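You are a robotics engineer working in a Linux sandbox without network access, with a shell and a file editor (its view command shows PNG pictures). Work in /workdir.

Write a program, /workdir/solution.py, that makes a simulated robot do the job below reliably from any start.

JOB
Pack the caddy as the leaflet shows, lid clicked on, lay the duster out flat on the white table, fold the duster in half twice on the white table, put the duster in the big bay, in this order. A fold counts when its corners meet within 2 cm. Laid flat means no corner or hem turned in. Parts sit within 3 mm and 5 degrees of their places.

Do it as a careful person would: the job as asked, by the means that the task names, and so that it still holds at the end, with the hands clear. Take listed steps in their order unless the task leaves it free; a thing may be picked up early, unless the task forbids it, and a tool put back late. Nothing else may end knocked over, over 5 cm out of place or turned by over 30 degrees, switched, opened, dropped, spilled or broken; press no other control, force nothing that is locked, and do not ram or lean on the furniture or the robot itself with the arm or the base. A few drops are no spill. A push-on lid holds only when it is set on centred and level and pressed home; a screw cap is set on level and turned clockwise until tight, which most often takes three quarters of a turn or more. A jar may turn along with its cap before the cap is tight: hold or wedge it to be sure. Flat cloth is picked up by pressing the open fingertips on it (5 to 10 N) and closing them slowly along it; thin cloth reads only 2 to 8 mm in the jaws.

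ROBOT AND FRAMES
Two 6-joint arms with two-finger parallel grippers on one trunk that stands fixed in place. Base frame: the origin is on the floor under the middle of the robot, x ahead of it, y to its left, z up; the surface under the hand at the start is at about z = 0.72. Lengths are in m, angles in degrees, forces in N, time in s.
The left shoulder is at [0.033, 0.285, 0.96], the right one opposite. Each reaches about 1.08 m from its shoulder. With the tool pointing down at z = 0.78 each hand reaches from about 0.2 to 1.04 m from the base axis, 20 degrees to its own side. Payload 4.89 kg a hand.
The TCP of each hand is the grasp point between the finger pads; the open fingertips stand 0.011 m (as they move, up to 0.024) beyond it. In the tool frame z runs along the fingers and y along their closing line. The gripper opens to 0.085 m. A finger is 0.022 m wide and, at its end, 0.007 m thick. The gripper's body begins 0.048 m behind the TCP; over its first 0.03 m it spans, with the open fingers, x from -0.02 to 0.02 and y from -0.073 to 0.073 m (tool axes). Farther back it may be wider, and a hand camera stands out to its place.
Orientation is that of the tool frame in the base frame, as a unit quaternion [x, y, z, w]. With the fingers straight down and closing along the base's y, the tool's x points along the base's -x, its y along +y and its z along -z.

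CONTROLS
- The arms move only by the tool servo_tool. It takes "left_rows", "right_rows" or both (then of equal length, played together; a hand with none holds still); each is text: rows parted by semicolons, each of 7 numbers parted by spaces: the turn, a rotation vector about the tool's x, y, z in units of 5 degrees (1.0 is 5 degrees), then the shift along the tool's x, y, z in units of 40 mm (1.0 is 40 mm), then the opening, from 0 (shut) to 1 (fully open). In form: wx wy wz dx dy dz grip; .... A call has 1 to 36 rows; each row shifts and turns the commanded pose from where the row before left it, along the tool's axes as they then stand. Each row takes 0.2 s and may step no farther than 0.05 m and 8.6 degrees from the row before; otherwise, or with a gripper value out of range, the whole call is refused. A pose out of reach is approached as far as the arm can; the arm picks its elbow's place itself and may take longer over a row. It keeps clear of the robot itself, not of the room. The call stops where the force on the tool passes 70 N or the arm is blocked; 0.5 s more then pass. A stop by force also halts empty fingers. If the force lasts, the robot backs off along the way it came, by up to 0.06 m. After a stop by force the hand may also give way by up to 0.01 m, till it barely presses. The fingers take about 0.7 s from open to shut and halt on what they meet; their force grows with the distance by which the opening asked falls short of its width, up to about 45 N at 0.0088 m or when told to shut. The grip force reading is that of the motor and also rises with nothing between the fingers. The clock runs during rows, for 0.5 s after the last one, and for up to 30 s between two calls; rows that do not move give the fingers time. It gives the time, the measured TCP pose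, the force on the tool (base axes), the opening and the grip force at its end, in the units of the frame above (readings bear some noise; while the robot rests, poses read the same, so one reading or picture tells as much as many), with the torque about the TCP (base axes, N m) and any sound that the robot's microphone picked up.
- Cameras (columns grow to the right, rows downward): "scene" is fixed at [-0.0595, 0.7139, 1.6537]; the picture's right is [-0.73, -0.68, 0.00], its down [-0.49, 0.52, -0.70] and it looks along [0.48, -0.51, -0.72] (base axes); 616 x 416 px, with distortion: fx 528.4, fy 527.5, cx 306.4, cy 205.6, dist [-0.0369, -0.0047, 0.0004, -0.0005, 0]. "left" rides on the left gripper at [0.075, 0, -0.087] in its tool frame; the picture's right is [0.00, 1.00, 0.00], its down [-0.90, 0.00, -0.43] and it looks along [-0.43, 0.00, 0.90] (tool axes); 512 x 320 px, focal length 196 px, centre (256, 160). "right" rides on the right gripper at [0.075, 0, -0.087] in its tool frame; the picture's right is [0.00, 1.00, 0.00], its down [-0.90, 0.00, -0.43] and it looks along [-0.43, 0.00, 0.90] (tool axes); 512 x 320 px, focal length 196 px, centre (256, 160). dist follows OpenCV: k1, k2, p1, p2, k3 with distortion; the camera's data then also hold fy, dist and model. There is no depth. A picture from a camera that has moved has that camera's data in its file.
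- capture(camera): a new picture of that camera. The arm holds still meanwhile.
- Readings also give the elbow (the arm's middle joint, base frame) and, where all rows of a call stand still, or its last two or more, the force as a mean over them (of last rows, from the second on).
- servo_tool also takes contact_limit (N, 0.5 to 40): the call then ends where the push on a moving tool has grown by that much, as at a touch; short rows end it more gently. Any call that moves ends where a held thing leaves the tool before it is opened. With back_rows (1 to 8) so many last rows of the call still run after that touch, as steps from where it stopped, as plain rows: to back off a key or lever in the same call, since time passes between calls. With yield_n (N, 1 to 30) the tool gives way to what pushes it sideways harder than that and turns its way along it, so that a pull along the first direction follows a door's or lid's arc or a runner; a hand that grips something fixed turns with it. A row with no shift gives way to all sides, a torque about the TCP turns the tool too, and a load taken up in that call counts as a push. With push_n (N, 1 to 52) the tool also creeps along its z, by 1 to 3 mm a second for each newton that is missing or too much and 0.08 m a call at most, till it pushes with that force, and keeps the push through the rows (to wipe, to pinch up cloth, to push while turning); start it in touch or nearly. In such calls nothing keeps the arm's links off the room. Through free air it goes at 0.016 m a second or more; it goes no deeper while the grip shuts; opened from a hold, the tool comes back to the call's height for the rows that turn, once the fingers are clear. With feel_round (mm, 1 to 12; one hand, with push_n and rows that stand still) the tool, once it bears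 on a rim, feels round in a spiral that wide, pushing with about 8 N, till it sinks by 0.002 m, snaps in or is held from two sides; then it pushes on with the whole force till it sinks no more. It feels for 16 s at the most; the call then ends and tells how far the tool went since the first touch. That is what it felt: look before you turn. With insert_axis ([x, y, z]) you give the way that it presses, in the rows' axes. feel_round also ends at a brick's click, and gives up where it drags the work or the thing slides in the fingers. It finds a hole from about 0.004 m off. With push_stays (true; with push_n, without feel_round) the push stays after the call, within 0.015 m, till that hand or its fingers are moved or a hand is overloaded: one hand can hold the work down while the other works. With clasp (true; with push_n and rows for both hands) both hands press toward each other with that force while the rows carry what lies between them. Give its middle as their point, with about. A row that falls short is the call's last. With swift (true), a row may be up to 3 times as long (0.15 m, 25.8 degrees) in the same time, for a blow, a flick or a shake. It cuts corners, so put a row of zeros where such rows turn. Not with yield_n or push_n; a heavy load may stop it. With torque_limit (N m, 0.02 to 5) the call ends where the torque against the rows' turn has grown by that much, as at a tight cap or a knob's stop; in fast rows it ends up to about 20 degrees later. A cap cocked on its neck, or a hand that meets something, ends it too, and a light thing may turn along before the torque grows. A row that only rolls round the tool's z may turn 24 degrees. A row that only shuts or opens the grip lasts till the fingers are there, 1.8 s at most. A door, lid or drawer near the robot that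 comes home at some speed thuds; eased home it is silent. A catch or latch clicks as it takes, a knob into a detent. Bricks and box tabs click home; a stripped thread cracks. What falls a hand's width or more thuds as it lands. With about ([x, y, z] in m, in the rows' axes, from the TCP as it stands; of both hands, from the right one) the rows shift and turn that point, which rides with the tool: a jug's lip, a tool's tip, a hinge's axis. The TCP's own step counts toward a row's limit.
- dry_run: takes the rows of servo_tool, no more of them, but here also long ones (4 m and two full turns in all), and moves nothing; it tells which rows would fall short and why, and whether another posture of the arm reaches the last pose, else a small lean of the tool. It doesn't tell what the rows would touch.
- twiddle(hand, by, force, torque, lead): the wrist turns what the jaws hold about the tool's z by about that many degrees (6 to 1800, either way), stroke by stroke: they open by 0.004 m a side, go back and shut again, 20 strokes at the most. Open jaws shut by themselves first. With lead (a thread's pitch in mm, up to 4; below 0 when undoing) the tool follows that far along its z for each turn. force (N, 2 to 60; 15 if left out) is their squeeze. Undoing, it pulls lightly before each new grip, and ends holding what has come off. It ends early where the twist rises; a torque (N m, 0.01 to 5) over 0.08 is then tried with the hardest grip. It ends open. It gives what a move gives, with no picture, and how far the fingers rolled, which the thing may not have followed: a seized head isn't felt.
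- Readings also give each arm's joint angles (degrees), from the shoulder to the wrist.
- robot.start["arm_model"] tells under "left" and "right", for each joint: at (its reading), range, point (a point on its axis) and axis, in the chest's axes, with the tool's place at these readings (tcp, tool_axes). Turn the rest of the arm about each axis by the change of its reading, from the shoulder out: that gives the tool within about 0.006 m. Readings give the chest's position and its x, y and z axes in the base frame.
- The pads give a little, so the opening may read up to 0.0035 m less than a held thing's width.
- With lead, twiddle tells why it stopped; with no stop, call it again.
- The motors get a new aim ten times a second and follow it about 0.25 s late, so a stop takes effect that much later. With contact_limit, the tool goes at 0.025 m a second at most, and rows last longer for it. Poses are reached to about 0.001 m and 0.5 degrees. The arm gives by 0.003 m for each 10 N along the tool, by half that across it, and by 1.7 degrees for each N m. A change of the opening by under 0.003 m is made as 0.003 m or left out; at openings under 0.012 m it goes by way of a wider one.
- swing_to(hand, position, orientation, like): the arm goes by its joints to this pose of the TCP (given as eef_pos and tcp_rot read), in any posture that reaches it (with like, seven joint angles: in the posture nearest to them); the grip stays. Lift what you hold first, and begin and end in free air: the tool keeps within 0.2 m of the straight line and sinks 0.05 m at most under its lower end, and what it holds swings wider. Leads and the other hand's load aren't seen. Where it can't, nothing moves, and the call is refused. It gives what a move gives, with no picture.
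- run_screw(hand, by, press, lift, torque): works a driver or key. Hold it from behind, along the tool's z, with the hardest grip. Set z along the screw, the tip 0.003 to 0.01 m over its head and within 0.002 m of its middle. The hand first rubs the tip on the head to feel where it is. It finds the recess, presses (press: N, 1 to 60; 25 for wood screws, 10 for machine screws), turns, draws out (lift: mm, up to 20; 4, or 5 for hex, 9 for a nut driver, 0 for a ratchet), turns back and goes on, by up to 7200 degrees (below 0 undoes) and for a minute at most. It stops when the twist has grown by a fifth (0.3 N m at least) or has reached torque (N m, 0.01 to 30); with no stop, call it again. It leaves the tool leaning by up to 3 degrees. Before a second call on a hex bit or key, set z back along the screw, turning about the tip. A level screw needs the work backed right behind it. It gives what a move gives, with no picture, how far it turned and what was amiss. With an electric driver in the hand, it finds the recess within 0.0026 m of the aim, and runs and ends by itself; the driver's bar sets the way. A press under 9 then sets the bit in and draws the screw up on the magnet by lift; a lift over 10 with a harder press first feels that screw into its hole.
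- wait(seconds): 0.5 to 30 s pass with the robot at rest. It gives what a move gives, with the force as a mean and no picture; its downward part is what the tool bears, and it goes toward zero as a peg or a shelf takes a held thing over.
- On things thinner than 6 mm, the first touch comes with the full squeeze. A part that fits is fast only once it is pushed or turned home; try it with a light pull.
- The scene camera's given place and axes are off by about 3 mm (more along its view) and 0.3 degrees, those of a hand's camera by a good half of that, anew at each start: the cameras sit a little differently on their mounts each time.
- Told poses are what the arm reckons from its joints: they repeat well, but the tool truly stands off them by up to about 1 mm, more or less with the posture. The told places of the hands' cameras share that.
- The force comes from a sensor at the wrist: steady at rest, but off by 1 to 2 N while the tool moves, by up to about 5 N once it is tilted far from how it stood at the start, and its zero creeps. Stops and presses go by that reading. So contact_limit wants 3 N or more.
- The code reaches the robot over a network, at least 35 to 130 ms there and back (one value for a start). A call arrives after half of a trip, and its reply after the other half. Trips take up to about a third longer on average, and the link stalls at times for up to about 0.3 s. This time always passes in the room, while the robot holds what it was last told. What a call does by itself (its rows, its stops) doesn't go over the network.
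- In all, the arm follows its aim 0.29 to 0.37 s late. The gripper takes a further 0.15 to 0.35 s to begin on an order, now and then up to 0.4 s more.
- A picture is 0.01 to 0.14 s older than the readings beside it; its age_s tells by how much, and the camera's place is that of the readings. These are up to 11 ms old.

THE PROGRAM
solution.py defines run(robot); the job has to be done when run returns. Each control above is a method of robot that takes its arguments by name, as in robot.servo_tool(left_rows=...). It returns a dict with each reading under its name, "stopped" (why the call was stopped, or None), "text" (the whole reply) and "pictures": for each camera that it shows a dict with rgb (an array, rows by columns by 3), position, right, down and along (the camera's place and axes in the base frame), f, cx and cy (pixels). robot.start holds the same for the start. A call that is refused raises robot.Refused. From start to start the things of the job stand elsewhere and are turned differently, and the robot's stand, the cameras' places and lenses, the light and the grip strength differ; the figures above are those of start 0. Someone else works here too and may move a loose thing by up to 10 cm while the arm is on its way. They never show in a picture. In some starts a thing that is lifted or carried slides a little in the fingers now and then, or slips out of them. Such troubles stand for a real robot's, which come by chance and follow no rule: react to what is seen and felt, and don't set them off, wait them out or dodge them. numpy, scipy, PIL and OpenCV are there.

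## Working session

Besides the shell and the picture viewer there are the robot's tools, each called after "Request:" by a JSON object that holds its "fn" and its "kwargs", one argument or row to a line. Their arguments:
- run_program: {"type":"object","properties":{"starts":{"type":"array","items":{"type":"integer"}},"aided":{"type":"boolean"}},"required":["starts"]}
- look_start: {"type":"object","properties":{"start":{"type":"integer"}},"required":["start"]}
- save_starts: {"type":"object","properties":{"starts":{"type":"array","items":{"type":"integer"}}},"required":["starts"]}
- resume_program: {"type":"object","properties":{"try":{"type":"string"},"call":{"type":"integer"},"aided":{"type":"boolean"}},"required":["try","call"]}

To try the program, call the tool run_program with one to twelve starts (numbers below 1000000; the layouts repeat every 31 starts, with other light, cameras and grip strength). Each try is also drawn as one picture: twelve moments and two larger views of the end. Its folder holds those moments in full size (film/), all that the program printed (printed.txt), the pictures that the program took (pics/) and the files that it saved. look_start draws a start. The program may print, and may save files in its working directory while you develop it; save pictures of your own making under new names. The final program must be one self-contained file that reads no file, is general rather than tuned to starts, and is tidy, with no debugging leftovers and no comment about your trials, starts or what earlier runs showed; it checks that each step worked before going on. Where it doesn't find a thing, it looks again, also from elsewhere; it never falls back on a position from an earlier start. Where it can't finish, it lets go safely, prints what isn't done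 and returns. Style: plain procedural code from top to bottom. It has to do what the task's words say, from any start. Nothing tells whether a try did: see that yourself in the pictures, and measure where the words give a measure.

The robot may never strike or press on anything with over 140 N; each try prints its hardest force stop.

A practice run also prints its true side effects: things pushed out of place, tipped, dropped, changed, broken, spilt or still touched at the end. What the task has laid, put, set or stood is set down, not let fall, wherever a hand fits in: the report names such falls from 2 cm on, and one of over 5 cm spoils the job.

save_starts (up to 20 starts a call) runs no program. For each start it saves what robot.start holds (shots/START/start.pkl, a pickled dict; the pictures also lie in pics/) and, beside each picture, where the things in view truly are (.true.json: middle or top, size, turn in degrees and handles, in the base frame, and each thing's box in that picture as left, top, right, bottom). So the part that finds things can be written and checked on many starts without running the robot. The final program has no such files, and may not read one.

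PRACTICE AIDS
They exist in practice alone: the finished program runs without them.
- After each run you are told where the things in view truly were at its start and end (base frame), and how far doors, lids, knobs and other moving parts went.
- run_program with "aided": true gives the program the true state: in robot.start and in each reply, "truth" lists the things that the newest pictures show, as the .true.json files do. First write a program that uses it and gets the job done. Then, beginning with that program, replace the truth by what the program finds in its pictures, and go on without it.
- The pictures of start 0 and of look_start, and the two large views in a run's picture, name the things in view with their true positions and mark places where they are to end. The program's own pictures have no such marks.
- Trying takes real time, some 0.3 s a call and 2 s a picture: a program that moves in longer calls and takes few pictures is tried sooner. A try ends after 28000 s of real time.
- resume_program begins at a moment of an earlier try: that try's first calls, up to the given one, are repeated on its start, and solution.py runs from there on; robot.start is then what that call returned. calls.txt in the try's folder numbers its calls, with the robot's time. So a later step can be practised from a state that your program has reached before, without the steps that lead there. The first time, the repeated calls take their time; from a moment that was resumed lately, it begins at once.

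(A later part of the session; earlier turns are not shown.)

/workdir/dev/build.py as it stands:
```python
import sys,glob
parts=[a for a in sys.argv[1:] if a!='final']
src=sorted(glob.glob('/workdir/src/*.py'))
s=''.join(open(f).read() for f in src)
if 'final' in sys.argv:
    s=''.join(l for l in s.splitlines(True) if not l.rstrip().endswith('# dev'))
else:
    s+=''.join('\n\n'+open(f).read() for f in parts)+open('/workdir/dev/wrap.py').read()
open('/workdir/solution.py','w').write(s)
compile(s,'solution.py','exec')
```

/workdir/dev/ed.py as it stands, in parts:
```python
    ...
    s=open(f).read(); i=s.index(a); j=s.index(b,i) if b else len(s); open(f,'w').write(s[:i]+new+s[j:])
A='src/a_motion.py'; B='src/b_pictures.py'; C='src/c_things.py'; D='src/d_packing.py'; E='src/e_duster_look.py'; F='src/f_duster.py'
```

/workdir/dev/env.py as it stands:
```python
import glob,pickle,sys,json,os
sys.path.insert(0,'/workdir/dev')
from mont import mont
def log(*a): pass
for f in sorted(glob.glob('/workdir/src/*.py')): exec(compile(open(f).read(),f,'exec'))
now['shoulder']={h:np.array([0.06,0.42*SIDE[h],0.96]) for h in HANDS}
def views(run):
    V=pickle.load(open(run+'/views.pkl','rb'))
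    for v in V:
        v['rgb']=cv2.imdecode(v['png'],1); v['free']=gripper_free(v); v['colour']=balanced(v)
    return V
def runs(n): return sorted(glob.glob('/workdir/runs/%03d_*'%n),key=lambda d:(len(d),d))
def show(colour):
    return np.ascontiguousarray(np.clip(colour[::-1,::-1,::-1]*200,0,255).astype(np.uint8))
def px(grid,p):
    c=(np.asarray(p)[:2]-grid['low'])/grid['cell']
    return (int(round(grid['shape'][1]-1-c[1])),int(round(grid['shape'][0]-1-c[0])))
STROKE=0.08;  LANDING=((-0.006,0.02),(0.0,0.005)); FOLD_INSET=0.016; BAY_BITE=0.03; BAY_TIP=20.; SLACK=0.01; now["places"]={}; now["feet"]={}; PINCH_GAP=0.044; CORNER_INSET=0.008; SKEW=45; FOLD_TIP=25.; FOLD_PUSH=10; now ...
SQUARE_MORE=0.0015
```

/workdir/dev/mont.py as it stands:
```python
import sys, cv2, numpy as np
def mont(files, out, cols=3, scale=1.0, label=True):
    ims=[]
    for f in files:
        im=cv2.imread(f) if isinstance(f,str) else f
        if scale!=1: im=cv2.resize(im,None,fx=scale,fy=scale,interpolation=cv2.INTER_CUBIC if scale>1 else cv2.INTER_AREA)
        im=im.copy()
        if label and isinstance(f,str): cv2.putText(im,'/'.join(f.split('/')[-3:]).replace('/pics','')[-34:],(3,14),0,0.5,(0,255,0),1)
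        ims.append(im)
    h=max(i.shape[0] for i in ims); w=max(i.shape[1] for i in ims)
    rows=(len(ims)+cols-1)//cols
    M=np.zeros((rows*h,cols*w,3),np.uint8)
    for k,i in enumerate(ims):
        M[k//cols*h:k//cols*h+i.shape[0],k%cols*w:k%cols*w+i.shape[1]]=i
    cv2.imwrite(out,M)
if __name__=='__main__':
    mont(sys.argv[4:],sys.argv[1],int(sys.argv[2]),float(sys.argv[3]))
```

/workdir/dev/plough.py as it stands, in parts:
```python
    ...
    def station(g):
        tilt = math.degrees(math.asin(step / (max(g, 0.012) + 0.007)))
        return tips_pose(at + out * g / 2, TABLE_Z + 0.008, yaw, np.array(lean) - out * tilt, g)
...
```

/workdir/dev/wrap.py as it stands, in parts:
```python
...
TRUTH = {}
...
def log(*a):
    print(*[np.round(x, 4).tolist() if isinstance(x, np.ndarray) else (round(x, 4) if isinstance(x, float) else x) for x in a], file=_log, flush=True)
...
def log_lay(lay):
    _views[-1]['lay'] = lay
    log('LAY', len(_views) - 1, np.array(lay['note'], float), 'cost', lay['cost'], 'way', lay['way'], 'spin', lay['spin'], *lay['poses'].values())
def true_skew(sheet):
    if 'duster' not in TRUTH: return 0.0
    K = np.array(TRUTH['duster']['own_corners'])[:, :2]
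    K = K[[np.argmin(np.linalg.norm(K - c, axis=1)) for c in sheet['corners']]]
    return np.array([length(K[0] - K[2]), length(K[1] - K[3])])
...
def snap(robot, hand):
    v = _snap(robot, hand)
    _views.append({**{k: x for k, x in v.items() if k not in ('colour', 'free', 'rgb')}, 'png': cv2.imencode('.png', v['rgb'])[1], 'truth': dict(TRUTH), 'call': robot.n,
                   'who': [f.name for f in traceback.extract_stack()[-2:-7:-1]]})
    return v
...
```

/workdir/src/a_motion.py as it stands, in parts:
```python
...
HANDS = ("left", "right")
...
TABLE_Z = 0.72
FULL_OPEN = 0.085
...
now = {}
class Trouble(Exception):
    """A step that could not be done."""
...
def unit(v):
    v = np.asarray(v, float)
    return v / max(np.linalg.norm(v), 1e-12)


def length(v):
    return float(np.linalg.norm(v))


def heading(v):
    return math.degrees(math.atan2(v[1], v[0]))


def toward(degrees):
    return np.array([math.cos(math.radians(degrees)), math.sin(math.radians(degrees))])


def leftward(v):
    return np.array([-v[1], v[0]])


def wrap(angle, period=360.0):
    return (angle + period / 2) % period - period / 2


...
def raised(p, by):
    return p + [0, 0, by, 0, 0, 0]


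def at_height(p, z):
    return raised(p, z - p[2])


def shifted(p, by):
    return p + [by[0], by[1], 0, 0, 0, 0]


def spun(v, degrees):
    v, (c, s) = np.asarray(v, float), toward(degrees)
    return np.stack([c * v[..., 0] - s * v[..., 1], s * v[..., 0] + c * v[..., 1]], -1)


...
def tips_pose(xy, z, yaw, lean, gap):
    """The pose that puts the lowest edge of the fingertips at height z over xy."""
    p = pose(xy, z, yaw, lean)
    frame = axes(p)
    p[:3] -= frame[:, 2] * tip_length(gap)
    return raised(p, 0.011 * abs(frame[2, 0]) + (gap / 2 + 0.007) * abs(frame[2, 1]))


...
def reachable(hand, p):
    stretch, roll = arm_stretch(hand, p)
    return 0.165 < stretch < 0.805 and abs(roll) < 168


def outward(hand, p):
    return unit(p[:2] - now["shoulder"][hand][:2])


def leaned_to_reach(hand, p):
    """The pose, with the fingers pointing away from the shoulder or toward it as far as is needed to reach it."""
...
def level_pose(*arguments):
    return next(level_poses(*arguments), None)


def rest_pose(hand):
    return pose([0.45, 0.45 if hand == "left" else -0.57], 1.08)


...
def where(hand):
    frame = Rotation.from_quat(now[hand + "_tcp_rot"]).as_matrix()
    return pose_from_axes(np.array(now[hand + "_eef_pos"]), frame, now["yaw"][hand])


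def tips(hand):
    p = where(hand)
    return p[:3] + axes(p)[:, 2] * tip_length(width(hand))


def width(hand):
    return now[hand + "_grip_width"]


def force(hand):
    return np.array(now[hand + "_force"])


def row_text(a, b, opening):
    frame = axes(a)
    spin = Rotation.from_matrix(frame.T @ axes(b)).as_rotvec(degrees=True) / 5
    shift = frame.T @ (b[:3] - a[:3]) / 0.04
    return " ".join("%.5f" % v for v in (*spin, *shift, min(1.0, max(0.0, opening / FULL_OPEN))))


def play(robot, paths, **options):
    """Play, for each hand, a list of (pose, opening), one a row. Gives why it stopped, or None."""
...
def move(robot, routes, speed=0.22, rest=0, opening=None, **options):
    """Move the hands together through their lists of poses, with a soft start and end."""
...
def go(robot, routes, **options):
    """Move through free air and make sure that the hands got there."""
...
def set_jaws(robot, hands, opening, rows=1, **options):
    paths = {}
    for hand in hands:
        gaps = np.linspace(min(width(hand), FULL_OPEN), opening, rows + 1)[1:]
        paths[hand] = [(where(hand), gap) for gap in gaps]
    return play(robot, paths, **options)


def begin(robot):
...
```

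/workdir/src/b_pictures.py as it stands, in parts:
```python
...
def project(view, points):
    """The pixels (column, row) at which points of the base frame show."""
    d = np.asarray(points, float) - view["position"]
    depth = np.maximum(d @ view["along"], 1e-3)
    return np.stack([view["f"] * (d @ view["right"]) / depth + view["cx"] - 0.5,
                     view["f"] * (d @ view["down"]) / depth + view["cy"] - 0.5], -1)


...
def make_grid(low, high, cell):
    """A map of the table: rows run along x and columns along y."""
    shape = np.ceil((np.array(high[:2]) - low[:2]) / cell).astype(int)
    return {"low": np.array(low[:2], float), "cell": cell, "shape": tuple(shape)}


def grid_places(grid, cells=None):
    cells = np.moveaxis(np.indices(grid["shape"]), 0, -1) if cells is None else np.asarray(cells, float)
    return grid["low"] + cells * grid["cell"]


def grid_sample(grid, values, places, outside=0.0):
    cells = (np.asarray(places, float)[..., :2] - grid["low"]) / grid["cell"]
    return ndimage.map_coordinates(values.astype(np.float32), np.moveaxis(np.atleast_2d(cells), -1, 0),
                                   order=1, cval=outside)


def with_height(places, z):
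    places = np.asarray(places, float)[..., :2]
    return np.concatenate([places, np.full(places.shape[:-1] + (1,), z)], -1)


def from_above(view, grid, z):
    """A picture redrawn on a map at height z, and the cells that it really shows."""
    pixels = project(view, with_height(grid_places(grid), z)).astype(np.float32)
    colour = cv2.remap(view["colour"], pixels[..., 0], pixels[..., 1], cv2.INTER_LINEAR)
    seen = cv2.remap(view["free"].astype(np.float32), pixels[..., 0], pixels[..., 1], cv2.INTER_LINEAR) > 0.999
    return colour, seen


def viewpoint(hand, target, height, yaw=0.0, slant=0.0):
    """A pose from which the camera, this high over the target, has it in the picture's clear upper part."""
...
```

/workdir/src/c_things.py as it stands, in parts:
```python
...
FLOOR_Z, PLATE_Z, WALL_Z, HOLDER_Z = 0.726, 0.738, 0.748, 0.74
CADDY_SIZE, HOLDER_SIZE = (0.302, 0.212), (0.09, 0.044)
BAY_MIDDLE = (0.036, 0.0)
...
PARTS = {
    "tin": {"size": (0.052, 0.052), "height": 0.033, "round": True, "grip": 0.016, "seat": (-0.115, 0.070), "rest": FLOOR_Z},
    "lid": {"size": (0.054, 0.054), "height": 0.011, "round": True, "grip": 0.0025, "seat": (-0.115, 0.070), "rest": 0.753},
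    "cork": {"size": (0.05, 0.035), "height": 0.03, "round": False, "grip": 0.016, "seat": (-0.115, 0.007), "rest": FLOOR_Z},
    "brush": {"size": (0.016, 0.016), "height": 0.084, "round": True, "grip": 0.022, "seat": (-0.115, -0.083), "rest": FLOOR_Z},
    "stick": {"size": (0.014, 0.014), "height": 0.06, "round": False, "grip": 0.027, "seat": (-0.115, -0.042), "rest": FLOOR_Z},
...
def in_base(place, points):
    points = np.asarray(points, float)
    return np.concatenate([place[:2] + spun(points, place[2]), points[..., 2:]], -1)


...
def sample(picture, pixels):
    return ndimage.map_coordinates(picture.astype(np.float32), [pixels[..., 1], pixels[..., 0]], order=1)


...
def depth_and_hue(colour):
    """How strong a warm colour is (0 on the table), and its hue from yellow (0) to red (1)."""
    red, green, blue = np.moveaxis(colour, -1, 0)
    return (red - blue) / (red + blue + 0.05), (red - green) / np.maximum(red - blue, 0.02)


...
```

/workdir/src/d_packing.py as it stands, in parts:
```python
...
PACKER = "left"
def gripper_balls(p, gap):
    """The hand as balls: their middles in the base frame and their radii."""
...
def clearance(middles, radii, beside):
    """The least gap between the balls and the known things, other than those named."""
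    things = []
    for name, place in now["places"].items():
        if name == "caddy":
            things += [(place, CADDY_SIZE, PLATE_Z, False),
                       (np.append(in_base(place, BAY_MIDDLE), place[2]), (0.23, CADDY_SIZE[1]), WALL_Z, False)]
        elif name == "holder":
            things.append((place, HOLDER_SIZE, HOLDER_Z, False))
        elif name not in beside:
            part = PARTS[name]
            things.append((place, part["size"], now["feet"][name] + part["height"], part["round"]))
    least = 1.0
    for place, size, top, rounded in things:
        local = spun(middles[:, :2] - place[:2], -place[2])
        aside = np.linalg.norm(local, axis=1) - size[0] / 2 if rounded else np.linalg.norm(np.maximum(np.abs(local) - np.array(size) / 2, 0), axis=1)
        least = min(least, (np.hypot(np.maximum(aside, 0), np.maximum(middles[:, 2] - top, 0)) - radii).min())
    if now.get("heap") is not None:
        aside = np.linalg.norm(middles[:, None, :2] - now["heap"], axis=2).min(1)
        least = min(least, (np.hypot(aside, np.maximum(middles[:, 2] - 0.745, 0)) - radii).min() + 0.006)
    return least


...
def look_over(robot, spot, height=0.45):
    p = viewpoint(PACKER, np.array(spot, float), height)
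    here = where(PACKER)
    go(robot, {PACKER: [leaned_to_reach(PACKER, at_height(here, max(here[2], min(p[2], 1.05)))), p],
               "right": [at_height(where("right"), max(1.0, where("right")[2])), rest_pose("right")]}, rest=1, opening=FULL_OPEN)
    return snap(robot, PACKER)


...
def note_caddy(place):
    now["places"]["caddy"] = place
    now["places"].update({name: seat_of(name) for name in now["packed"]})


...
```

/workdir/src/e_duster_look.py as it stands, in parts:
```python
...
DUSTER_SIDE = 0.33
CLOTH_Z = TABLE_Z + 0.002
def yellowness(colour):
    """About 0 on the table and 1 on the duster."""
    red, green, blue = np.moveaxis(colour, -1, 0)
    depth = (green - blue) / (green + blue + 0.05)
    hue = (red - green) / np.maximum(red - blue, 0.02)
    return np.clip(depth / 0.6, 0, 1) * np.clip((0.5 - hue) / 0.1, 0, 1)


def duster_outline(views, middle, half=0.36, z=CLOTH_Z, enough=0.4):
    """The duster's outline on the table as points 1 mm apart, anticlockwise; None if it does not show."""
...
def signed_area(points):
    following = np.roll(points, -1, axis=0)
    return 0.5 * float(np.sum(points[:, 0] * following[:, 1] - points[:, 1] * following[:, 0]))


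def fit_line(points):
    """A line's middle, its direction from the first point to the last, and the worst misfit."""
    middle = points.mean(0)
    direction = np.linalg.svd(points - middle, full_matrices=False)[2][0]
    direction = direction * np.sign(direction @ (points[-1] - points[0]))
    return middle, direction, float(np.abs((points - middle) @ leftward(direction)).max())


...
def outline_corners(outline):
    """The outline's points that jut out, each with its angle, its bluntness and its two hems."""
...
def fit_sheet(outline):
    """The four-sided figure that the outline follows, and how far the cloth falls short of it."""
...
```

```bash
cd /workdir; cat > src/f_duster.py <<'E'


# ---------------------------------------------------------------- pinching cloth
# A grip tells where the inner finger pins the cloth ("at"), which way the outer one stands ("out"), how far
# from it ("gap") and how much lower ("step"). The outer finger then ploughs the edge up against the inner one.

BITE = 0.045
INSET = 0.015
LAYER = 0.0009


def edge_grip(edge, out, layers, overhang=0.012):
    """A grip on an edge. With an overhang below zero both fingers stand on the cloth and take its top layer only."""
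    gap = min(0.08, BITE + max(overhang, 0.006))
    return {"at": edge + out * (overhang - gap), "out": out, "gap": gap, "step": LAYER * layers * (overhang > 0)}


def jaws_over(p, grip, gap, z=TABLE_Z + 0.008):
    """A hand turned as at p, open by gap, with its inner finger over the grip."""
    tilt = np.clip(math.degrees(grip["step"] / (gap + 0.007)), -6, 8)
    return tips_pose(grip["at"] + grip["out"] * gap / 2, z, p[3], p[4:] - grip["out"] * tilt, gap)


def sweep(hand, p, grip, first, last, stride):
    """The rows that change the opening while the inner finger stands still. The jaws lag the arm by a row."""
    gaps = np.linspace(first, last, round(abs(last - first) / stride) + 1)
    off = where(hand) - jaws_over(p, grip, first)
    return [(jaws_over(p, grip, lagging) + off, gap) for lagging, gap in zip(gaps, [*gaps[1:], last])]


def press_evenly(robot, hand, p, grip):
    """Set the open fingertips down and tilt the hand till both bear. Gives the grip with that step."""
    gap, start = grip["gap"], jaws_over(p, grip, grip["gap"])
    go(robot, {hand: [raised(start, 0.03), start]}, opening=gap, speed=0.15, rest=1)
    unloaded = np.array([force(hand), now[hand + "_torque"]])
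    path = [(start, gap)] * 6
    for _ in range(7):
        play(robot, {hand: path}, push_n=8, push_stays=True)
        push, torque = np.array([force(hand), now[hand + "_torque"]]) - unloaded
        torque -= np.cross(tips(hand) - where(hand)[:3], push)
        outer_share = 0.5 - torque[:2] @ leftward(grip["out"]) / max(push[2], 4.0) / (gap + 0.007)
        log("SHARE", hand, grip["step"], outer_share, push, tips(hand)[2] - TABLE_Z)  # dev
        if 0.15 < outer_share < 0.85:
            break
        tilted = dict(grip, step=grip["step"] + (0.001 if outer_share < 0.5 else -0.0007))
        path, grip = [(where(hand) + jaws_over(p, tilted, gap) - jaws_over(p, grip, gap), gap)] * 3, tilted
    return grip


def pinch(robot, hand, p, grip):
    """Pinch the cloth at a grip. Tells whether any is between the jaws."""
    grip = press_evenly(robot, hand, p, grip)
    play(robot, {hand: sweep(hand, p, grip, grip["gap"], 0.0, 0.004)}, push_n=8)
    move(robot, {hand: tips_pose(grip["at"], max(TABLE_Z + 0.008, tips(hand)[2] + 0.003), p[3], p[4:], 0.0)}, opening=0.0, rest=1)
    log("PINCH", hand, grip["gap"], grip["step"], p[4:], width(hand)); snap(robot, hand)  # dev
    return width(hand) > 0.0008


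def stroke_flat(robot, hand, p, grip, floor):
    """Set the shut fingertips down and open them: one pins the cloth and the other strokes it outward."""
    start = jaws_over(p, dict(grip, step=0.0), 0.0, floor + 0.009)
    go(robot, {hand: [at_height(start, where(hand)[2]), start]}, opening=0.0, speed=0.12)
    play(robot, {hand: [(start, 0.0)] * 3 + [(q - where(hand) + start, gap) for q, gap in sweep(hand, p, grip, 0.0, grip["gap"], 0.007)]}, push_n=STROKE_PUSH)
    move(robot, {hand: leaned_to_reach(hand, raised(where(hand), 0.05))})


# ---------------------------------------------------------------- laying cloth
# A lay takes one grip a hand and carries the cloth along a route till the grips' middle is at a goal.
# Each station of the route gives the share of the way and of the spin, a distance back from there and a height.
# The cloth trails under the outer fingers, so that the pinched edge falls forward when it is let go.

def hanging_route(hang, run):
    top = hang + 0.025
    return [(0.0, 0.0, 0.8 * top), (0.34, 0.34 * run, top), (0.67, 0.67 * run, top), (1.0, run, top), (1.0, 0.65 * run, 0.75 * top)]


def stroke_way(lay, hand):
    out = spun(lay["grips"][hand]["out"], lay["spin"])
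    return out * math.copysign(1.0, out @ lay["way"])


def lay_poses(lay, share=1.0, back=0.0, height=0.008):
    """The hands' poses at a station; near the floor their fingertips are level, and a pose out of reach is None."""
    middle, poses = lay["middle"] + (lay["goal"] - lay["middle"]) * share - lay["way"] * back, {}
    for hand, offset in lay["offsets"].items():
        offset = spun(offset, lay["spin"] * share)
        spot, lean = (middle + offset, lay["floor"] + height, lay["poses"][hand][3] + lay["spin"] * share), -unit(offset) * lay["apart"]
        if height < 0.02:
            poses[hand] = level_pose(hand, *spot, 0.0, lean, stroke_way(lay, hand) * 0.025)
        else:
            p = tips_pose(*spot, leaned_to_reach(hand, tips_pose(*spot, lean, 0.0))[4:], 0.0)
            poses[hand] = p if reachable(hand, p) else None
    return poses


def stations_of(lay):
    """The poses at all the stations of a lay, or None if any is out of reach."""
    stations = [lay_poses(lay, *station) for station in lay["route"] + [(1.0, 0.014, 0.016), (1.0, 0.0, 0.008)]]
    return stations if all(p is not None for station in stations for p in station.values()) else None


def span_of(lay):
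    return 2 * max(map(length, lay["offsets"].values()))


def with_span(lay, span):
    return dict(lay, offsets={hand: unit(offset) * span / 2 for hand, offset in lay["offsets"].items()})


def on_clear_table(places):
    return grid_sample(*now["clear"], places).min() > 0.5


def hands_clear(poses, gap):
    """Whether hands at these poses are clear of the things on the table and of each other."""
    balls = [gripper_balls(p, gap) for p in poses.values()]
    if len(balls) == 2:
        (left, left_radii), (right, right_radii) = balls
        if (np.linalg.norm(left[:, None] - right, axis=2) - left_radii[:, None] - right_radii).min() < 0.012:
            return False
    return all(clearance(*hand, []) > 0.006 for hand in balls)


def plan_lay(grips, spin, way, goal, route, **details):
    """Plan a lay that turns the cloth by spin and ends going along way. Gives None where the arms cannot do it."""
    middle = np.mean([grip["at"] for grip in grips.values()], axis=0)
    offsets = {hand: grip["at"] - middle for hand, grip in grips.items()}
    lay = {"grips": grips, "middle": middle, "offsets": offsets, "spin": wrap(spin), "way": way, "goal": goal, "route": route,
           "floor": TABLE_Z, "apart": 0.0, "stroke": 0.07, "poses": {}, "cost": 0.0, **details}
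    if len(grips) == 2:
        line = wrap(heading(offsets["left"]) - 90)
        if abs(line) > 110 or abs(line + lay["spin"]) > 110:
            return None
        lay["apart"], lay["cost"] = float(np.clip((0.22 - span_of(lay)) * 150, 0, 12)), abs(line) / 90
    for hand, grip in grips.items():
        options = []
        for yaw in wrap(heading(grip["out"]) - 90, 180) + np.array([-180, 0, 180]):
            start = level_pose(hand, grip["at"], TABLE_Z + 0.008, yaw, 0.0, -unit(offsets[hand]) * lay["apart"], grip["out"] * grip["gap"] * 0.6)
            end = None if start is None else lay_poses(dict(lay, poses={hand: start}, offsets={hand: offsets[hand]}))[hand]
            if end is not None and toward(yaw) @ offsets[hand] <= max(0.0, span_of(lay) - 0.1):
                options.append((max(abs(yaw), abs(end[3])) / 180 + (length(start[4:]) + length(end[4:])) / 25, start))
        if not options or not on_clear_table([grip["at"], grip["at"] + grip["out"] * (grip["gap"] + 0.006)]):
            return None
        cost, lay["poses"][hand] = min(options, key=lambda option: option[0])
        lay["cost"] += cost
    stations = stations_of(lay)
    opened = {hand: jaws_over(p, grips[hand], grips[hand]["gap"]) for hand, p in lay["poses"].items()}
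    if stations and hands_clear(opened, BITE + 0.02) and all(hands_clear(station, 0.03) for station in stations):
        return lay
    return None


def routes_of(stations):
    return {hand: [station[hand] for station in stations] for hand in stations[0]}


def approach(poses):
    """The stations that bring the hands over these poses; an idle hand goes to rest."""
    return [{hand: leaned_to_reach(hand, at_height(where(hand), max(0.92, where(hand)[2]))) for hand in HANDS},
            {hand: leaned_to_reach(hand, at_height(poses[hand], 0.92)) if hand in poses else rest_pose(hand) for hand in HANDS},
            {hand: raised(poses[hand], 0.05) if hand in poses else rest_pose(hand) for hand in HANDS}]


def arms_can(robot, lay):
    """Ask the robot whether its arms get through all the stations of a lay."""
    rows = {}
    for hand in HANDS:
        route = [station.get(hand, rest_pose(hand)) for station in approach(lay["poses"]) + [lay["poses"]] + stations_of(lay)]
        route = [where(hand)] + [p for a, b in zip(route, route[1:]) for p in (a, (a + b) / 2)] + route[-1:]
        rows[hand + "_rows"] = ";".join(row_text(a, b, 0.04) for a, b in zip(route, route[1:]))
    try:
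        return "fall short" not in robot.dry_run(**rows)["text"]
    except robot.Refused:
        return False


def take_hold(robot, lays):
    """Pinch the cloth for the cheapest of these lays that the arms can do, and give that lay."""
    lays = sorted((lay for lay in lays if lay), key=lambda lay: lay["cost"])
    lay = next((lay for lay in lays[:14] if arms_can(robot, lay)), None)
    if lay is None:
        raise Trouble("the duster is out of reach")
    log_lay(lay)  # dev
    now["opening"].update({hand: grip["gap"] for hand, grip in lay["grips"].items()})
    go(robot, routes_of(approach(lay["poses"])))
    for hand, grip in lay["grips"].items():
        if not pinch(robot, hand, lay["poses"][hand], grip):
            raise Trouble("the pinch did not take")
    return lay


def carry_through(robot, stations, speed=0.15):
    go(robot, routes_of(stations), speed=speed, rest=2)
    if min(width(hand) for hand in stations[0]) < 0.0005:
        raise Trouble("the duster slipped")


def let_go(robot, lay):
    """Open the jaws forward, lift them off, and stroke each pinched edge flat."""
    ends = {hand: where(hand) for hand in lay["grips"]}
    strokes = {hand: {"at": tips(hand)[:2], "out": stroke_way(lay, hand), "gap": lay["stroke"], "step": 0.0} for hand in ends}
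    for hand in ends: snap(robot, hand)  # dev
    play(robot, {hand: sweep(hand, p, strokes[hand], 0.0, 0.04, 0.008) for hand, p in ends.items()})
    move(robot, {hand: leaned_to_reach(hand, raised(where(hand), 0.05)) for hand in ends})
    set_jaws(robot, ends, 0.0)
    for hand in ends: snap(robot, hand)  # dev
    for hand, stroke in strokes.items():
        stroke_flat(robot, hand, ends[hand], dict(stroke, at=stroke["at"] - stroke["out"] * STROKE_BACK, step=STROKE_STEP), lay["floor"])
        snap(robot, hand)  # dev


def drop_everything(robot):
    """Put down whatever cloth is held, and lift the hands."""
    holding = [hand for hand in HANDS if 0.0005 < width(hand) and now["opening"][hand] < 0.001]
    if any(tips(hand)[2] > TABLE_Z + 0.04 for hand in holding):
        way = now["spot"] - np.mean([tips(hand)[:2] for hand in holding], axis=0)
        routes = {hand: [where(hand), leaned_to_reach(hand, shifted(where(hand), way))] if hand in holding else
                  [leaned_to_reach(hand, at_height(where(hand), max(0.92, where(hand)[2]))), rest_pose(hand)] for hand in HANDS}
        move(robot, routes, speed=0.15)
        move(robot, {hand: raised(where(hand), min(0.0, TABLE_Z + 0.015 - tips(hand)[2])) for hand in holding}, speed=0.15)
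        now["duster"] = now["spot"]
    set_jaws(robot, HANDS, 0.06, 2)
    move(robot, {hand: leaned_to_reach(hand, at_height(where(hand), max(0.86, where(hand)[2]))) for hand in HANDS})


# ---------------------------------------------------------------- laying the duster out

def overhead(robot, spot, height=0.5, yaw=0.0):
    routes = {"left": rest_pose("left"), "right": viewpoint("right", spot, height, yaw)}
    go(robot, {hand: [leaned_to_reach(hand, at_height(where(hand), max(where(hand)[2], 0.92))), p] for hand, p in routes.items()},
       opening=FULL_OPEN, rest=1)
    return snap(robot, "right")


def find_work_spot(robot):
    """Note where the white table is clear, and the middle of a clear stretch that is as near to both arms as can be."""
    caddy = now["places"]["caddy"][:2]
    grid = make_grid(caddy + [-0.45, -1.0], caddy + [0.55, -0.13], 0.005)
    clear = np.zeros(grid["shape"], bool)
    for ahead in (-0.08, 0.16):
        colour, seen = from_above(overhead(robot, caddy + [ahead, -0.46]), grid, TABLE_Z)
        white = (np.abs(depth_and_hue(colour)[0]) < 0.13) & (colour.mean(-1) > 0.45)
        clear |= seen & (white | ndimage.binary_dilation(yellowness(colour) > 0.5, iterations=3))
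    clear = ndimage.binary_fill_holes(clear) & ~ndimage.binary_opening(~clear, iterations=2)
    now["heap"], now["clear"] = None, (grid, clear)
    for room in ((84, 88), (80, 80), (72, 72)):
        spots = grid_places(grid)[ndimage.minimum_filter(clear, room, mode="constant")]
        if len(spots):
            now["spot"] = now["duster"] = spots[np.argmin(np.linalg.norm(spots - [0.47, 0.1], axis=1))]
            log("SPOT", now["spot"], now["spot"] - TRUTH.get("white table", {"top": [0, 0]})["top"][:2], room)  # dev
            return
    raise Trouble("there is no room on the table for the duster")


def shows_whole(view, outline):
    rim = with_height(outline + 0.008 * np.array([unit(point) for point in outline - outline.mean(0)]), CLOTH_Z)
    return sample(view["free"], project(view, rim)).min() > 0.99


def look_at_duster(robot, yaw=0.0):
    """The duster's outline, seen whole from above if that can be had."""
    outline = None
    for height in (0.49, 0.52, 0.6):
        view = overhead(robot, now["duster"], height, yaw)
        outline = duster_outline([view], now["duster"], 0.45)
        if outline is not None:
            now["duster"] = (outline.min(0) + outline.max(0)) / 2
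            if shows_whole(view, outline):
                break
    if outline is None:
        raise Trouble("the duster is not to be seen")
    return outline


def corner_doubt(corner):
    """Near 0 for a clean corner of the duster; larger where it looks more like the end of a fold."""
    return abs(corner["angle"] - 90) / 20 + corner["blunt"] / 0.004 + corner["crooked"] / 0.002


def outline_grip(outline, near, out, top_only):
    """A grip where a line through `near` along `out` leaves the outline."""
    aside, ahead = np.abs((outline - near) @ leftward(out)), (outline - near) @ out
    edge, farthest = [ahead[(aside < half) & (np.abs(ahead) < 0.07)].max(initial=-0.02) for half in (0.0015, 0.012)]
    return edge_grip(near + out * edge, out, 1, -0.012 if top_only else farthest - edge + 0.01)


def hem_ends(outline, corner, way):
    """From a corner, the point of the outline that is farthest along one of its hems, and how good a line the two make."""
    walk = outline[(corner["index"] + way * np.arange(min(480, len(outline) * 2 // 3))) % len(outline)]
    along = fit_line(walk[4:max(60, int(1000 * corner["hems"][way < 0]))])[1]
    forward, inward = (walk - corner["point"]) @ along, (walk - corner["point"]) @ leftward(along) * way
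    worth = np.where(np.hypot(forward, inward) < DUSTER_SIDE + 0.012, forward - np.abs(inward), -1.0)
    worth += 0.5 * np.minimum.accumulate(np.minimum(0.0, inward + 0.01 + 0.08 * forward))
    best = int(np.argmax(worth))
    return walk[best], float(worth[best])


def opening_lays(outline, top_only):
    """Two-handed lays by a corner and a point as far as can be along one of its hems."""
    lays, corners = [], outline_corners(outline)
    for corner in corners:
        for side in (1, -1):
            end, worth = hem_ends(outline, corner, side)
            along, whole = unit(end - corner["point"]), worth > 0.28
            out = -side * leftward(along)
            if not whole and any(other["angle"] < 110 and length(other["point"] - end) < 0.03 for other in corners):
                end = end - along * 0.03
            cost = corner_doubt(corner) + (DUSTER_SIDE - worth) / 0.05
            cost += 2.5 * all(any(length(point - held) < 0.08 for held in now["held"]) for point in (end, corner["point"]))
            if length(end - corner["point"]) < 0.17 or cost > 11:
                continue
            grips = [outline_grip(outline, point, out, top_only) for point in (corner["point"] + along * INSET, end - along * INSET)]
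            for left, right in (grips, grips[::-1]):
                ahead = -leftward(unit(left["at"] - right["at"]))
                way = np.array([-math.copysign(1.0, ahead @ out), 0.0])
                for shorter in (0.0, 0.04, 0.08):
                    lay = plan_lay({"left": left, "right": right}, -heading(ahead), way, now["spot"] + way * (DUSTER_SIDE / 2 - BITE),
                                   hanging_route(0.3, 0.36 - shorter), whole=whole)
                    if lay:
                        lays.append(dict(lay, cost=lay["cost"] / 3 + cost + shorter / 0.1))
                        lays[-1]["note"] = (corner_doubt(corner), worth, top_only)  # dev
                        break
    return lays


def dragging_lays(outline, top_only):
    """One-handed lays that draw the duster out by a corner, so that the corner opposite trails free."""
    lays, way = [], np.array([0.0, -1.0])
    for corner in outline_corners(outline):
        grip = outline_grip(outline, corner["point"], corner["out"], top_only)
        for twist in (0, 45, -45, 135, -135, 180):
            lay = plan_lay({"right": grip}, heading(way) - heading(-corner["out"]) + twist, way, now["spot"] + way * 0.22, hanging_route(0.42, 0.44))
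            if lay:
                jutting = length(corner["point"] - outline.mean(0))
                lays.append(dict(lay, cost=lay["cost"] / 2 + corner_doubt(corner) - jutting / 0.05 + abs(twist) / 90))
                lays[-1]["note"] = (corner_doubt(corner), twist, top_only)  # dev
    return lays


def drawn_taut(robot, lay):
    """Part the hands till the hem between them is straight. Gives the lay with the span that leaves it just slack."""
    widest = DUSTER_SIDE - 2 * INSET if lay["whole"] else 0.36
    apart = lay_poses(with_span(lay, widest), *lay["route"][3])
    if widest - span_of(lay) < 0.004 or any(p is None for p in apart.values()):
        return lay
    taut = move(robot, apart, speed=0.014, contact_limit=3)
    span = length((tips("left") - tips("right"))[:2]) - 0.008 * bool(taut)
    log("SPAN", span_of(lay), span, taut)  # dev
    wider = dict(with_span(lay, span), goal=lay["goal"] - [0.0, max(0.0, span - 0.3) / 2])
    return wider if stations_of(wider) else lay


def hang_and_lay(robot, lay):
    lay = with_span(lay, max(0.0, span_of(lay) - 0.003))
    carry_through(robot, stations_of(lay)[:4], 0.18)
    now["duster"] = now["spot"]
    if len(lay["grips"]) == 2:
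        lay = drawn_taut(robot, lay)
    carry_through(robot, stations_of(lay)[3:4])
    carry_through(robot, stations_of(lay)[4:], 0.13)
    now["held"] = [tips(hand)[:2] for hand in lay["grips"]]
    let_go(robot, lay)


def is_flat(sheet, leeway=1.0):
    return (np.abs(sheet["sides"] - DUSTER_SIDE).max() < 0.012 * leeway and sheet["corner gaps"].max() < 0.01 * leeway
            and sheet["hem gaps"].max() < 0.007 * leeway and 1 - sheet["area"] / DUSTER_SIDE ** 2 < 0.05 * leeway)


def lay_out_flat(robot):
    """Lay the duster again and again till it is flat; the longer it gets no better, the more freely the grips are chosen."""
    chance, best, stalled, dragged, now["held"] = np.random.default_rng(0), 0.0, 0, False, []
    for count in range(ROUNDS):
        outline = look_at_duster(robot)
        sheet = fit_sheet(outline)
        log("SHEET", sheet["area"] / DUSTER_SIDE ** 2, sheet["sides"], sheet["corner gaps"], sheet["hem gaps"], true_skew(sheet))  # dev
        if is_flat(sheet):
            return
        stalled = 0 if sheet["area"] > min(best + 0.004, 0.08) else stalled + 1
        best = max(best - 0.002, sheet["area"])
        top_only, dearer = stalled % 2 == 1, 20 if dragged else 8 - min(stalled, 2)
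        lays = opening_lays(outline, top_only) + [dict(lay, cost=lay["cost"] + dearer) for lay in dragging_lays(outline, top_only)]
        try:
            lay = take_hold(robot, [dict(lay, cost=lay["cost"] + chance.uniform(0, min(stalled, 4))) for lay in lays])
            dragged = len(lay["grips"]) == 1
            hang_and_lay(robot, lay)
        except Trouble as trouble:
            log("TROUBLE", trouble)  # dev
            drop_everything(robot)
    raise Trouble("the duster would not lie flat")


# ---------------------------------------------------------------- folding

def measure_sheet(robot):
    """The sheet as seen from two opposite sides, which cancels the error in how the camera sits."""
    first, second = [fit_sheet(look_at_duster(robot, yaw)) for yaw in (-90.0, 90.0)]
    order = min((np.roll(np.arange(4), k) for k in range(4)), key=lambda order: length(first["corners"] - second["corners"][order]))
    sheet = dict(first, corners=(first["corners"] + second["corners"][order]) / 2, sides=(first["sides"] + second["sides"][order]) / 2)
    log("SHEET2", sheet["area"] / DUSTER_SIDE ** 2, sheet["sides"], sheet["corner gaps"], sheet["hem gaps"], second["middle"] - first["middle"], sheet["corners"])  # dev
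    return sheet


def folding_lays(sheet, layers):
    """Lays that take two corners over onto the two opposite, if need be after drawing the whole sheet nearer."""
    lays, travel = [], DUSTER_SIDE - 2 * BITE
    for i in np.flatnonzero(sheet["sides"] < sheet["sides"].min() + 0.05):
        a, b, beyond_b, beyond_a = np.roll(sheet["corners"], -i, axis=0)
        along, way = unit(b - a), leftward(unit(beyond_b - beyond_a))
        grips = [edge_grip(edge, -leftward(along), layers) for edge in (a + along * INSET, b - along * INSET)]
        for order in (1, -1):
            for pull in (0.0, 0.04, 0.08, 0.12):
                targets = np.array([beyond_a, beyond_b])[::order] - way * pull
                folded = np.vstack([targets, targets - way * DUSTER_SIDE / 2])
                route = [(0.0, pull - 0.01, 0.045)] * (pull > 0) + [(1.0, travel - 0.03, 0.045), (1.0, travel / 2, 0.07), (1.0, 0.07, 0.055)]
                lay = plan_lay(dict(zip(HANDS, grips[::order])), heading(way) - heading(leftward(along)), way, targets.mean(0) - way * BITE,
                               route, targets=dict(zip(HANDS, targets)))
                if lay and on_clear_table(folded + np.sign(folded - folded.mean(0)) * 0.025):
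                    remote = max(0.0, length(folded.mean(0) - now["shoulder"][PACKER][:2]) - 0.78)
                    lays.append(dict(lay, cost=lay["cost"] + pull / 0.08 + remote / 0.02 + 3 * abs(way[0]) * (layers == 1)))
                    lays[-1]["note"] = (pull, remote)  # dev
    return lays


def hem_offset(view, corner, along, out, reach):
    """How far out from a line that begins at a corner the duster's hem really runs; 0 if it does not show."""
    offsets = np.arange(-reach, reach, 0.0005)
    pixels = project(view, with_height(corner + np.linspace(0.012, 0.055, 12)[:, None, None] * along + offsets[:, None] * out, CLOTH_Z))
    yellow, free = sample(yellowness(view["colour"]), pixels) > 0.4, sample(view["free"], pixels) > 0.99
    edges = [offsets[1:][row].max() for row in yellow[:, :-1] & ~yellow[:, 1:] & free[:, 1:] if row.any()]
    return float(np.median(edges)) if len(edges) > 5 else 0.0


def aimed(robot, lay):
    """Look at the two corners that lie ahead of the hands, and give the lay that ends on them."""
    way, ends = lay["way"], {}
    for hand, corner in lay["targets"].items():
        view, side = snap(robot, hand), unit(spun(lay["offsets"][hand], lay["spin"]))
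        for along, out, reach in ((-side, way, 0.05), (-way, side, 0.03), (-side, way, 0.015)):
            corner = corner + out * hem_offset(view, corner, along, out, reach)
        log("TARGET", hand, corner, corner - lay["targets"][hand], (K()[np.argsort(np.linalg.norm(K()[:, :2] - corner, axis=1))[:2], :2] - corner) @ np.array([way, side]).T)  # dev
        ends[hand] = corner - way * (BITE + FOLD_SHORT) - side * INSET
    line = ends["left"] - ends["right"]
    better = dict(with_span(lay, min(span_of(lay), length(line))), goal=(ends["left"] + ends["right"]) / 2,
                  spin=wrap(heading(line) - heading(lay["offsets"]["left"])))
    return better if stations_of(better) else lay


def fold_in_half(robot, sheet, layers):
    """Fold the sheet over and give it as it then lies."""
    lay = take_hold(robot, folding_lays(sheet, layers))
    lay = with_span(lay, span_of(lay) - 0.002)
    carry_through(robot, stations_of(lay)[:-2], 0.1)
    lay = aimed(robot, lay)
    carry_through(robot, stations_of(lay)[-2:], 0.06)
    let_go(robot, lay)
    now["open sides"] = now["open sides"][:layers - 1] + [lay["way"]]
    now["duster"] = lay["goal"] - lay["way"] * (DUSTER_SIDE / 4 - BITE)
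    return measure_sheet(robot)


# ---------------------------------------------------------------- into the bay

def put_in_bay(robot, sheet):
    """Take the folded duster by all four hems of one side and draw it down into the bay."""
    caddy, lays = now["places"]["caddy"], []
    for a, b in zip(sheet["corners"], np.roll(sheet["corners"], -1, axis=0)):
        out = -leftward(unit(b - a))
        if max(out @ side for side in now["open sides"]) > 0.7:
            for way in (toward(caddy[2] - 90), toward(caddy[2] + 90)):
                lays.append(plan_lay({PACKER: edge_grip((a + b) / 2, out, 4)}, heading(way) - heading(-out), way,
                                     in_base(caddy, BAY_MIDDLE) + way * (DUSTER_SIDE / 4 - BITE), hanging_route(0.17, 0.18),
                                     floor=0.727, stroke=0.056))
    lay = take_hold(robot, lays)
    carry_through(robot, stations_of(lay)[:4])
    carry_through(robot, stations_of(lay)[4:], 0.1)
    let_go(robot, lay)
    look_over(robot, in_base(caddy, BAY_MIDDLE), 0.42)
E
grep -n "def sample" -A8 src/c_things.py; grep -n "BAY_MIDDLE\|WALL_Z\|CADDY_SIZE" src/c_things.py | head
cat > dev/lab.py <<'E'
import os
ROUNDS = 11; STROKE_PUSH = 5; STROKE_BACK = 0.012; STROKE_STEP = -0.0012; FOLD_SHORT = 0.0
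def K():
    return np.array(TRUTH['duster']['own_corners'])
def meet(tag, say=True):
    k = K()
    text = '%s %s z%s %s %s' % (tag, sorted(round(length(k[i] - k[j]) * 1000) for i in range(4) for j in range(i)), np.round(k[:, 2] * 1000 - 720).astype(int).tolist(), TRUTH['duster']['lies_open'], TRUTH['duster']['top_z'])
    log('MEET', text)
    if say: print(text)
def lab_begin(robot, caddy, holder, spot):
    begin(robot)
    now['opening'] = {h: FULL_OPEN for h in HANDS}
    for h in HANDS: now['yaw'][h] = where(h)[3]
    now['spot'] = now['duster'] = np.array(spot); now['heap'] = None; now['held'] = []; now['open sides'] = []
    now['packed'] = list(PARTS); note_caddy(np.array(caddy)); now['feet'] = {n: PARTS[n]['rest'] for n in PARTS}; now['places']['holder'] = np.array(holder)
    grid = make_grid(np.array(caddy[:2]) + [-0.195, -0.86], np.array(caddy[:2]) + [0.41, -0.2], 0.005); now['clear'] = (grid, np.ones(grid['shape'], bool))
def pop():
    lines = open('/workdir/dev/queue.txt').read().strip().split('\n')
    open('/workdir/dev/queue.txt', 'w').write('\n'.join(lines[1:]) + '\n')
    print(lines[0]); log('PARAMS', lines[0])
    V = eval('dict(%s)' % lines[0]); globals().update({k: v for k, v in V.items() if k.isupper()})
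    return V
E
cat > dev/x13.py <<'E'
def run(robot):
    V = pop()
    far = TRUTH['white table']['top'][0] > 0.7
    lab_begin(robot, *(([0.658, 0.259, 0.0], [0.754, 0.103, -15.0], [0.6713, -0.1453]) if far else ([0.41, 0.209, 0.0], [0.522, 0.043, 0.0], [0.4709, -0.1977])))
    sheet = measure_sheet(robot); meet('start')
    if sheet['sides'].min() > 0.25:
        sheet = fold_in_half(robot, sheet, 1); meet('fold1')
    else:
        now['open sides'] = [unit(K()[:, :2].mean(0) - sheet['middle'])]
    sheet = fold_in_half(robot, sheet, 2); meet('fold2')
    if V.get('bay', 1): put_in_bay(robot, sheet); meet('bay')
E
sed -i "s/np.array(lay\['note'\], float)/np.array(lay.get('note', 0), float)/" dev/wrap.py
python3 - <<'E'
s=open('/workdir/dev/env.py').read()
s=s[:s.index('STROKE=0.08')]+'now["places"]={}; now["feet"]={}; now["held"]=[]\nexec(open("/workdir/dev/lab.py").read())\n'
open('/workdir/dev/env.py','w').write(s)
E
cd dev; cat > chain.py <<'E'
from env import *
import time
rng=np.random.default_rng(0)
def sheet_of(c):
    c=np.array(c); c=c if signed_area(c)>0 else c[::-1]
    return {'corners':c,'sides':np.linalg.norm(np.roll(c,-1,0)-c,axis=1)}
def folded(l):
    t=np.array([l['targets'][h] for h in HANDS]); return sheet_of([t[0],t[1],t[1]-l['way']*0.165,t[0]-l['way']*0.165])
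def txt(l): return 'way %4.0f pull %.2f cost %4.1f leans %s'%(heading(l['way']),l.get('note',[0])[0],l['cost'],[int(length(p[4:])) for p in list(l['poses'].values())+list(lay_poses(l).values())])
for tx,ty,hx,hy in ((.517,-.06,.01,.1),(.617,-.06,.03,.1),(.667,-.01,.02,.03),(.717,-.06,-.04,.12),(.767,-.01,-.01,.08),(.767,.14,-.08,.06),(.817,-.06,0,.04),(.817,-.01,0,.04),(.817,.14,.05,.04),(.867,.04,.01,.1),(.867,.04,.01,.04)):
    caddy=np.array([tx-.109,ty+.27,0.]); now['packed']=list(PARTS); now['places']={}; note_caddy(caddy); now['feet']={n:PARTS[n]['rest'] for n in PARTS}; now['places']['holder']=np.array([tx+hx,ty+hy,10.])
    grid=make_grid([tx-.304,ty-.595],[tx+.304,ty+.14],0.005); P=grid_places(grid); now['clear']=(grid,~((abs(P[...,0]-tx-hx)<.05)&(abs(P[...,1]-ty-hy)<.03)))
    spot=np.array([max(.47,tx-.304+.21),ty+hy-.03-.22]); now['spot']=spot; t0=time.time()
    s=sheet_of(spot+np.array([[-1,-1],[1,-1],[1,1],[-1,1]])*.165+rng.normal(0,.003,(4,2))); out='%.3f %.2f '%(tx,ty)
    now['open sides']=[]
    for n in (1,2):
        L=folding_lays(s,n)
        if not L: out+=' NO FOLD'; break
        l=min(L,key=lambda l:l['cost']); out+=' | (%d) '%len(L)+txt(l); s=folded(l); now['open sides'].append(l['way'])
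    else:
        class X(Exception): pass
        def take_hold(r,lays): raise X([l for l in lays if l])
        try: exec('put_in_bay(None,s)',{**globals()}) if 0 else None
        except X as e: pass
        import env; env.take_hold=take_hold
        try: env.put_in_bay(None,s)
        except X as e: L=e.args[0]; out+=' | (%d) '%len(L)+(txt(min(L,key=lambda l:l['cost'])) if L else '')
    print(out,'%.1fs'%(time.time()-t0))
E
python3 chain.py
```

```text
85:def sample(picture, pixels):
86-    return ndimage.map_coordinates(picture.astype(np.float32), [pixels[..., 1], pixels[..., 0]], order=1)
87-
88-
89-def find_edges(view, place, model, reach):
90-    """Search the picture across the model's outlines, `reach` pixels either way.
91-
92-    Gives the model's points, the outward directions there, the pixels of the edges, and which were found."""
93-    found = []
7:FLOOR_Z, PLATE_Z, WALL_Z, HOLDER_Z = 0.726, 0.738, 0.748, 0.74
8:CADDY_SIZE, HOLDER_SIZE = (0.302, 0.212), (0.09, 0.044)
9:BAY_MIDDLE = (0.036, 0.0)
24:    "caddy": (CADDY_SIZE, PLATE_Z, (0.1, 0.5), (0.24, 0.65)),
56:        joint = BAY_MIDDLE[0] - 0.115
57:        blocks = [solid((0.072, CADDY_SIZE[1]), (TABLE_Z, PLATE_Z), middle=(joint - 0.036, 0.0)),
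58:                  solid((0.23, CADDY_SIZE[1]), (TABLE_Z, WALL_Z), middle=BAY_MIDDLE)]
185:        size, top = (CADDY_SIZE, WALL_Z) if name == "caddy" else (HOLDER_SIZE, HOLDER_Z)
0.517 -0.06  | (24) way   90 pull 0.00 cost  1.0 leans [0, 0, 0, 0] | (7) way  180 pull 0.00 cost  2.9 leans [12, 12, 12, 12] | (0)  0.6s
0.617 -0.06  | (20) way   90 pull 0.00 cost  1.0 leans [0, 0, 0, 0] | (7) way -180 pull 0.00 cost  2.9 leans [11, 12, 11, 12] | (0)  0.6s
0.667 -0.01  | (18) way   91 pull 0.00 cost  1.0 leans [0, 0, 0, 0] | (8) way -179 pull 0.00 cost  2.9 leans [12, 12, 12, 12] | (0)  0.5s
0.717 -0.06  | (18) way   90 pull 0.00 cost  1.0 leans [0, 0, 0, 0] | (8) way -180 pull 0.00 cost  2.9 leans [12, 12, 12, 12] | (0)  0.4s
0.767 -0.01  | (18) way   89 pull 0.00 cost  2.1 leans [0, 0, 0, 0] | (8) way  179 pull 0.00 cost  2.9 leans [12, 12, 12, 12] | (0)  0.5s
0.767 0.14  | (24) way   89 pull 0.00 cost  1.3 leans [0, 0, 0, 5] | (8) way  179 pull 0.00 cost  2.9 leans [12, 12, 12, 12] | (0)  0.5s
0.817 -0.06  | (12) way  -91 pull 0.12 cost 10.4 leans [0, 0, 0, 0] | (3) way   -1 pull 0.12 cost 10.8 leans [12, 12, 12, 12] | (0)  0.4s
0.817 -0.01  | (16) way   90 pull 0.00 cost  6.1 leans [15, 0, 0, 0] | (8) way  180 pull 0.00 cost  4.8 leans [21, 11, 11, 11] | (0)  0.4s
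0.817 0.14  | (19) way   89 pull 0.00 cost  1.5 leans [0, 0, 0, 10] | (8) way  179 pull 0.00 cost  2.9 leans [12, 12, 12, 12] | (0)  0.4s
0.867 0.04  | (16) way   89 pull 0.00 cost  4.7 leans [0, 0, 0, 20] | (8) way  179 pull 0.00 cost  3.3 leans [22, 12, 12, 12] | (0)  0.6s
0.867 0.04  | (16) way   90 pull 0.00 cost  6.4 leans [10, 0, 0, 10] | (8) way  180 pull 0.00 cost  5.1 leans [32, 12, 12, 12] | (0)  0.6s
```

```bash
cd /workdir; cat dev/ed.py; python3 - <<'E'
import re
def sub(f,a,b):
    s=open(f).read(); assert s.count(a)==1,(a,s.count(a)); open(f,'w').write(s.replace(a,b))
sub('src/d_packing.py','''            things += [(place, CADDY_SIZE, PLATE_Z, False),
                       (np.append(in_base(place, BAY_MIDDLE), place[2]), (0.23, CADDY_SIZE[1]), WALL_Z, False)]''','''            things += [(place, CADDY_SIZE, PLATE_Z, False),
                       (np.append(in_base(place, BAY_MIDDLE), place[2]), (0.23, CADDY_SIZE[1]), WALL_Z, False)] * (name not in beside)''')
f='src/f_duster.py'
sub(f,'def hands_clear(poses, gap):','def hands_clear(poses, gap, beside=()):')
sub(f,'clearance(*hand, []) > 0.006','clearance(*hand, beside) > 0.006')
sub(f,'all(hands_clear(station, 0.03) for station in stations)','all(hands_clear(station, 0.03, lay["into"]) for station in stations)')
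sub(f,'"floor": TABLE_Z, "apart"','"floor": TABLE_Z, "into": (), "apart"')
sub(f,'floor=0.727, stroke=0.056','floor=FLOOR_Z, into=["caddy"], stroke=0.056')
E
cd dev; python3 chain.py | cut -c1-12,118-; cd ..; cat > dev/queue.txt <<'E'
bay=1
bay=1
E
python3 dev/build.py dev/lab.py dev/x13.py
```

```text
def sub(f,a,b):
    s=open(f).read(); assert s.count(a)==1,(f,a,s.count(a)); open(f,'w').write(s.replace(a,b))
def cut(f,a,b,new=''):
    s=open(f).read(); i=s.index(a); j=s.index(b,i) if b else len(s); open(f,'w').write(s[:i]+new+s[j:])
A='src/a_motion.py'; B='src/b_pictures.py'; C='src/c_things.py'; D='src/d_packing.py'; E='src/e_duster_look.py'; F='src/f_duster.py'
0.517 -0.06  12, 12] | (3) way  -90 pull 0.00 cost  0.0 leans [0, 0] 0.6s
0.617 -0.06  11, 12] | (4) way  -90 pull 0.00 cost  0.0 leans [0, 0] 0.3s
0.667 -0.01  12, 12] | (4) way  -90 pull 0.00 cost  0.0 leans [0, 0] 0.4s
0.717 -0.06  12, 12] | (4) way  -90 pull 0.00 cost  0.0 leans [0, 0] 0.6s
0.767 -0.01  12, 12] | (3) way  -90 pull 0.00 cost  0.0 leans [0, 0] 0.6s
0.767 0.14  12, 12] | (3) way  -90 pull 0.00 cost  0.0 leans [0, 0] 0.7s
0.817 -0.06  12, 12] | (3) way   90 pull 0.00 cost  0.8 leans [20, 0] 0.5s
0.817 -0.01 , 11, 11] | (3) way  -90 pull 0.00 cost  0.0 leans [0, 0] 0.6s
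0.817 0.14   12, 12] | (3) way  -90 pull 0.00 cost  0.0 leans [0, 0] 0.5s
0.867 0.04   12, 12] | (3) way  -90 pull 0.00 cost  0.0 leans [0, 0] 0.5s
0.867 0.04  , 12, 12] | (3) way  -90 pull 0.00 cost  0.0 leans [0, 0] 0.5s
```

Request:
{"fn": "resume_program", "kwargs": {
  "try": "runs/018_start155",
  "call": 287,
  "aided": true
}}

```text
start 155: the program ran to its end; ended at 646 s after 17 calls; force stops 0; side effects: wk duster is still touched; picture: runs/038_start155/film.png
truly, at the start (base frame, m): little wax tin middle [0.292, 0.03, 0.736], turned 120.0 degrees; cork block middle [0.388, 0.03, 0.735], turned -6.0 degrees; dark filler stick middle [0.547, 0.043, 0.755], turned -90.0 degrees; wax brush middle [0.497, 0.043, 0.767], turned -90.0 degrees; red wax lid middle [0.557, -0.063, 0.725], turned 7.0 degrees; duster middle [0.465, -0.226, 0.744], its own corners [[0.505, -0.272, 0.721], [0.454, -0.365, 0.721], [0.537, -0.259, 0.735], [0.399, -0.083, 0.721]], 21% lying open; white table top [0.517, -0.06, 0.72], turned -90.0 degrees; big bay top [0.444, 0.21, 0.725], turned -90.0 degrees; caddy leaflet middle [0.718, 0.28, 0.853], turned -92.0 degrees; brush holder middle [0.522, 0.043, 0.73], turned -90.0 degrees; polishing caddy middle [0.408, 0.21, 0.734], turned -90.0 degrees
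truly, at the end (base frame, m): little wax tin middle [0.297, 0.28, 0.742], turned 98.0 degrees; cork block middle [0.296, 0.217, 0.741], turned -90.0 degrees; dark filler stick middle [0.296, 0.167, 0.756], turned 179.0 degrees; wax brush middle [0.296, 0.126, 0.768], turned -116.0 degrees; red wax lid middle [0.297, 0.28, 0.758], turned -14.0 degrees; duster middle [0.484, -0.201, 0.722], its own corners [[0.421, -0.038, 0.721], [0.624, -0.235, 0.727], [0.627, -0.232, 0.722], [0.42, -0.038, 0.721]], 48% lying open; white table top [0.517, -0.06, 0.72], turned -90.0 degrees; big bay top [0.446, 0.209, 0.725], turned -90.0 degrees; brush holder middle [0.522, 0.043, 0.73], turned -90.0 degrees
bay=1
start [1, 7, 328, 328, 334, 334] z[1, 2, 1, 1] 0.52 0.73
<run_path>.Trouble: the pinch did not take
```

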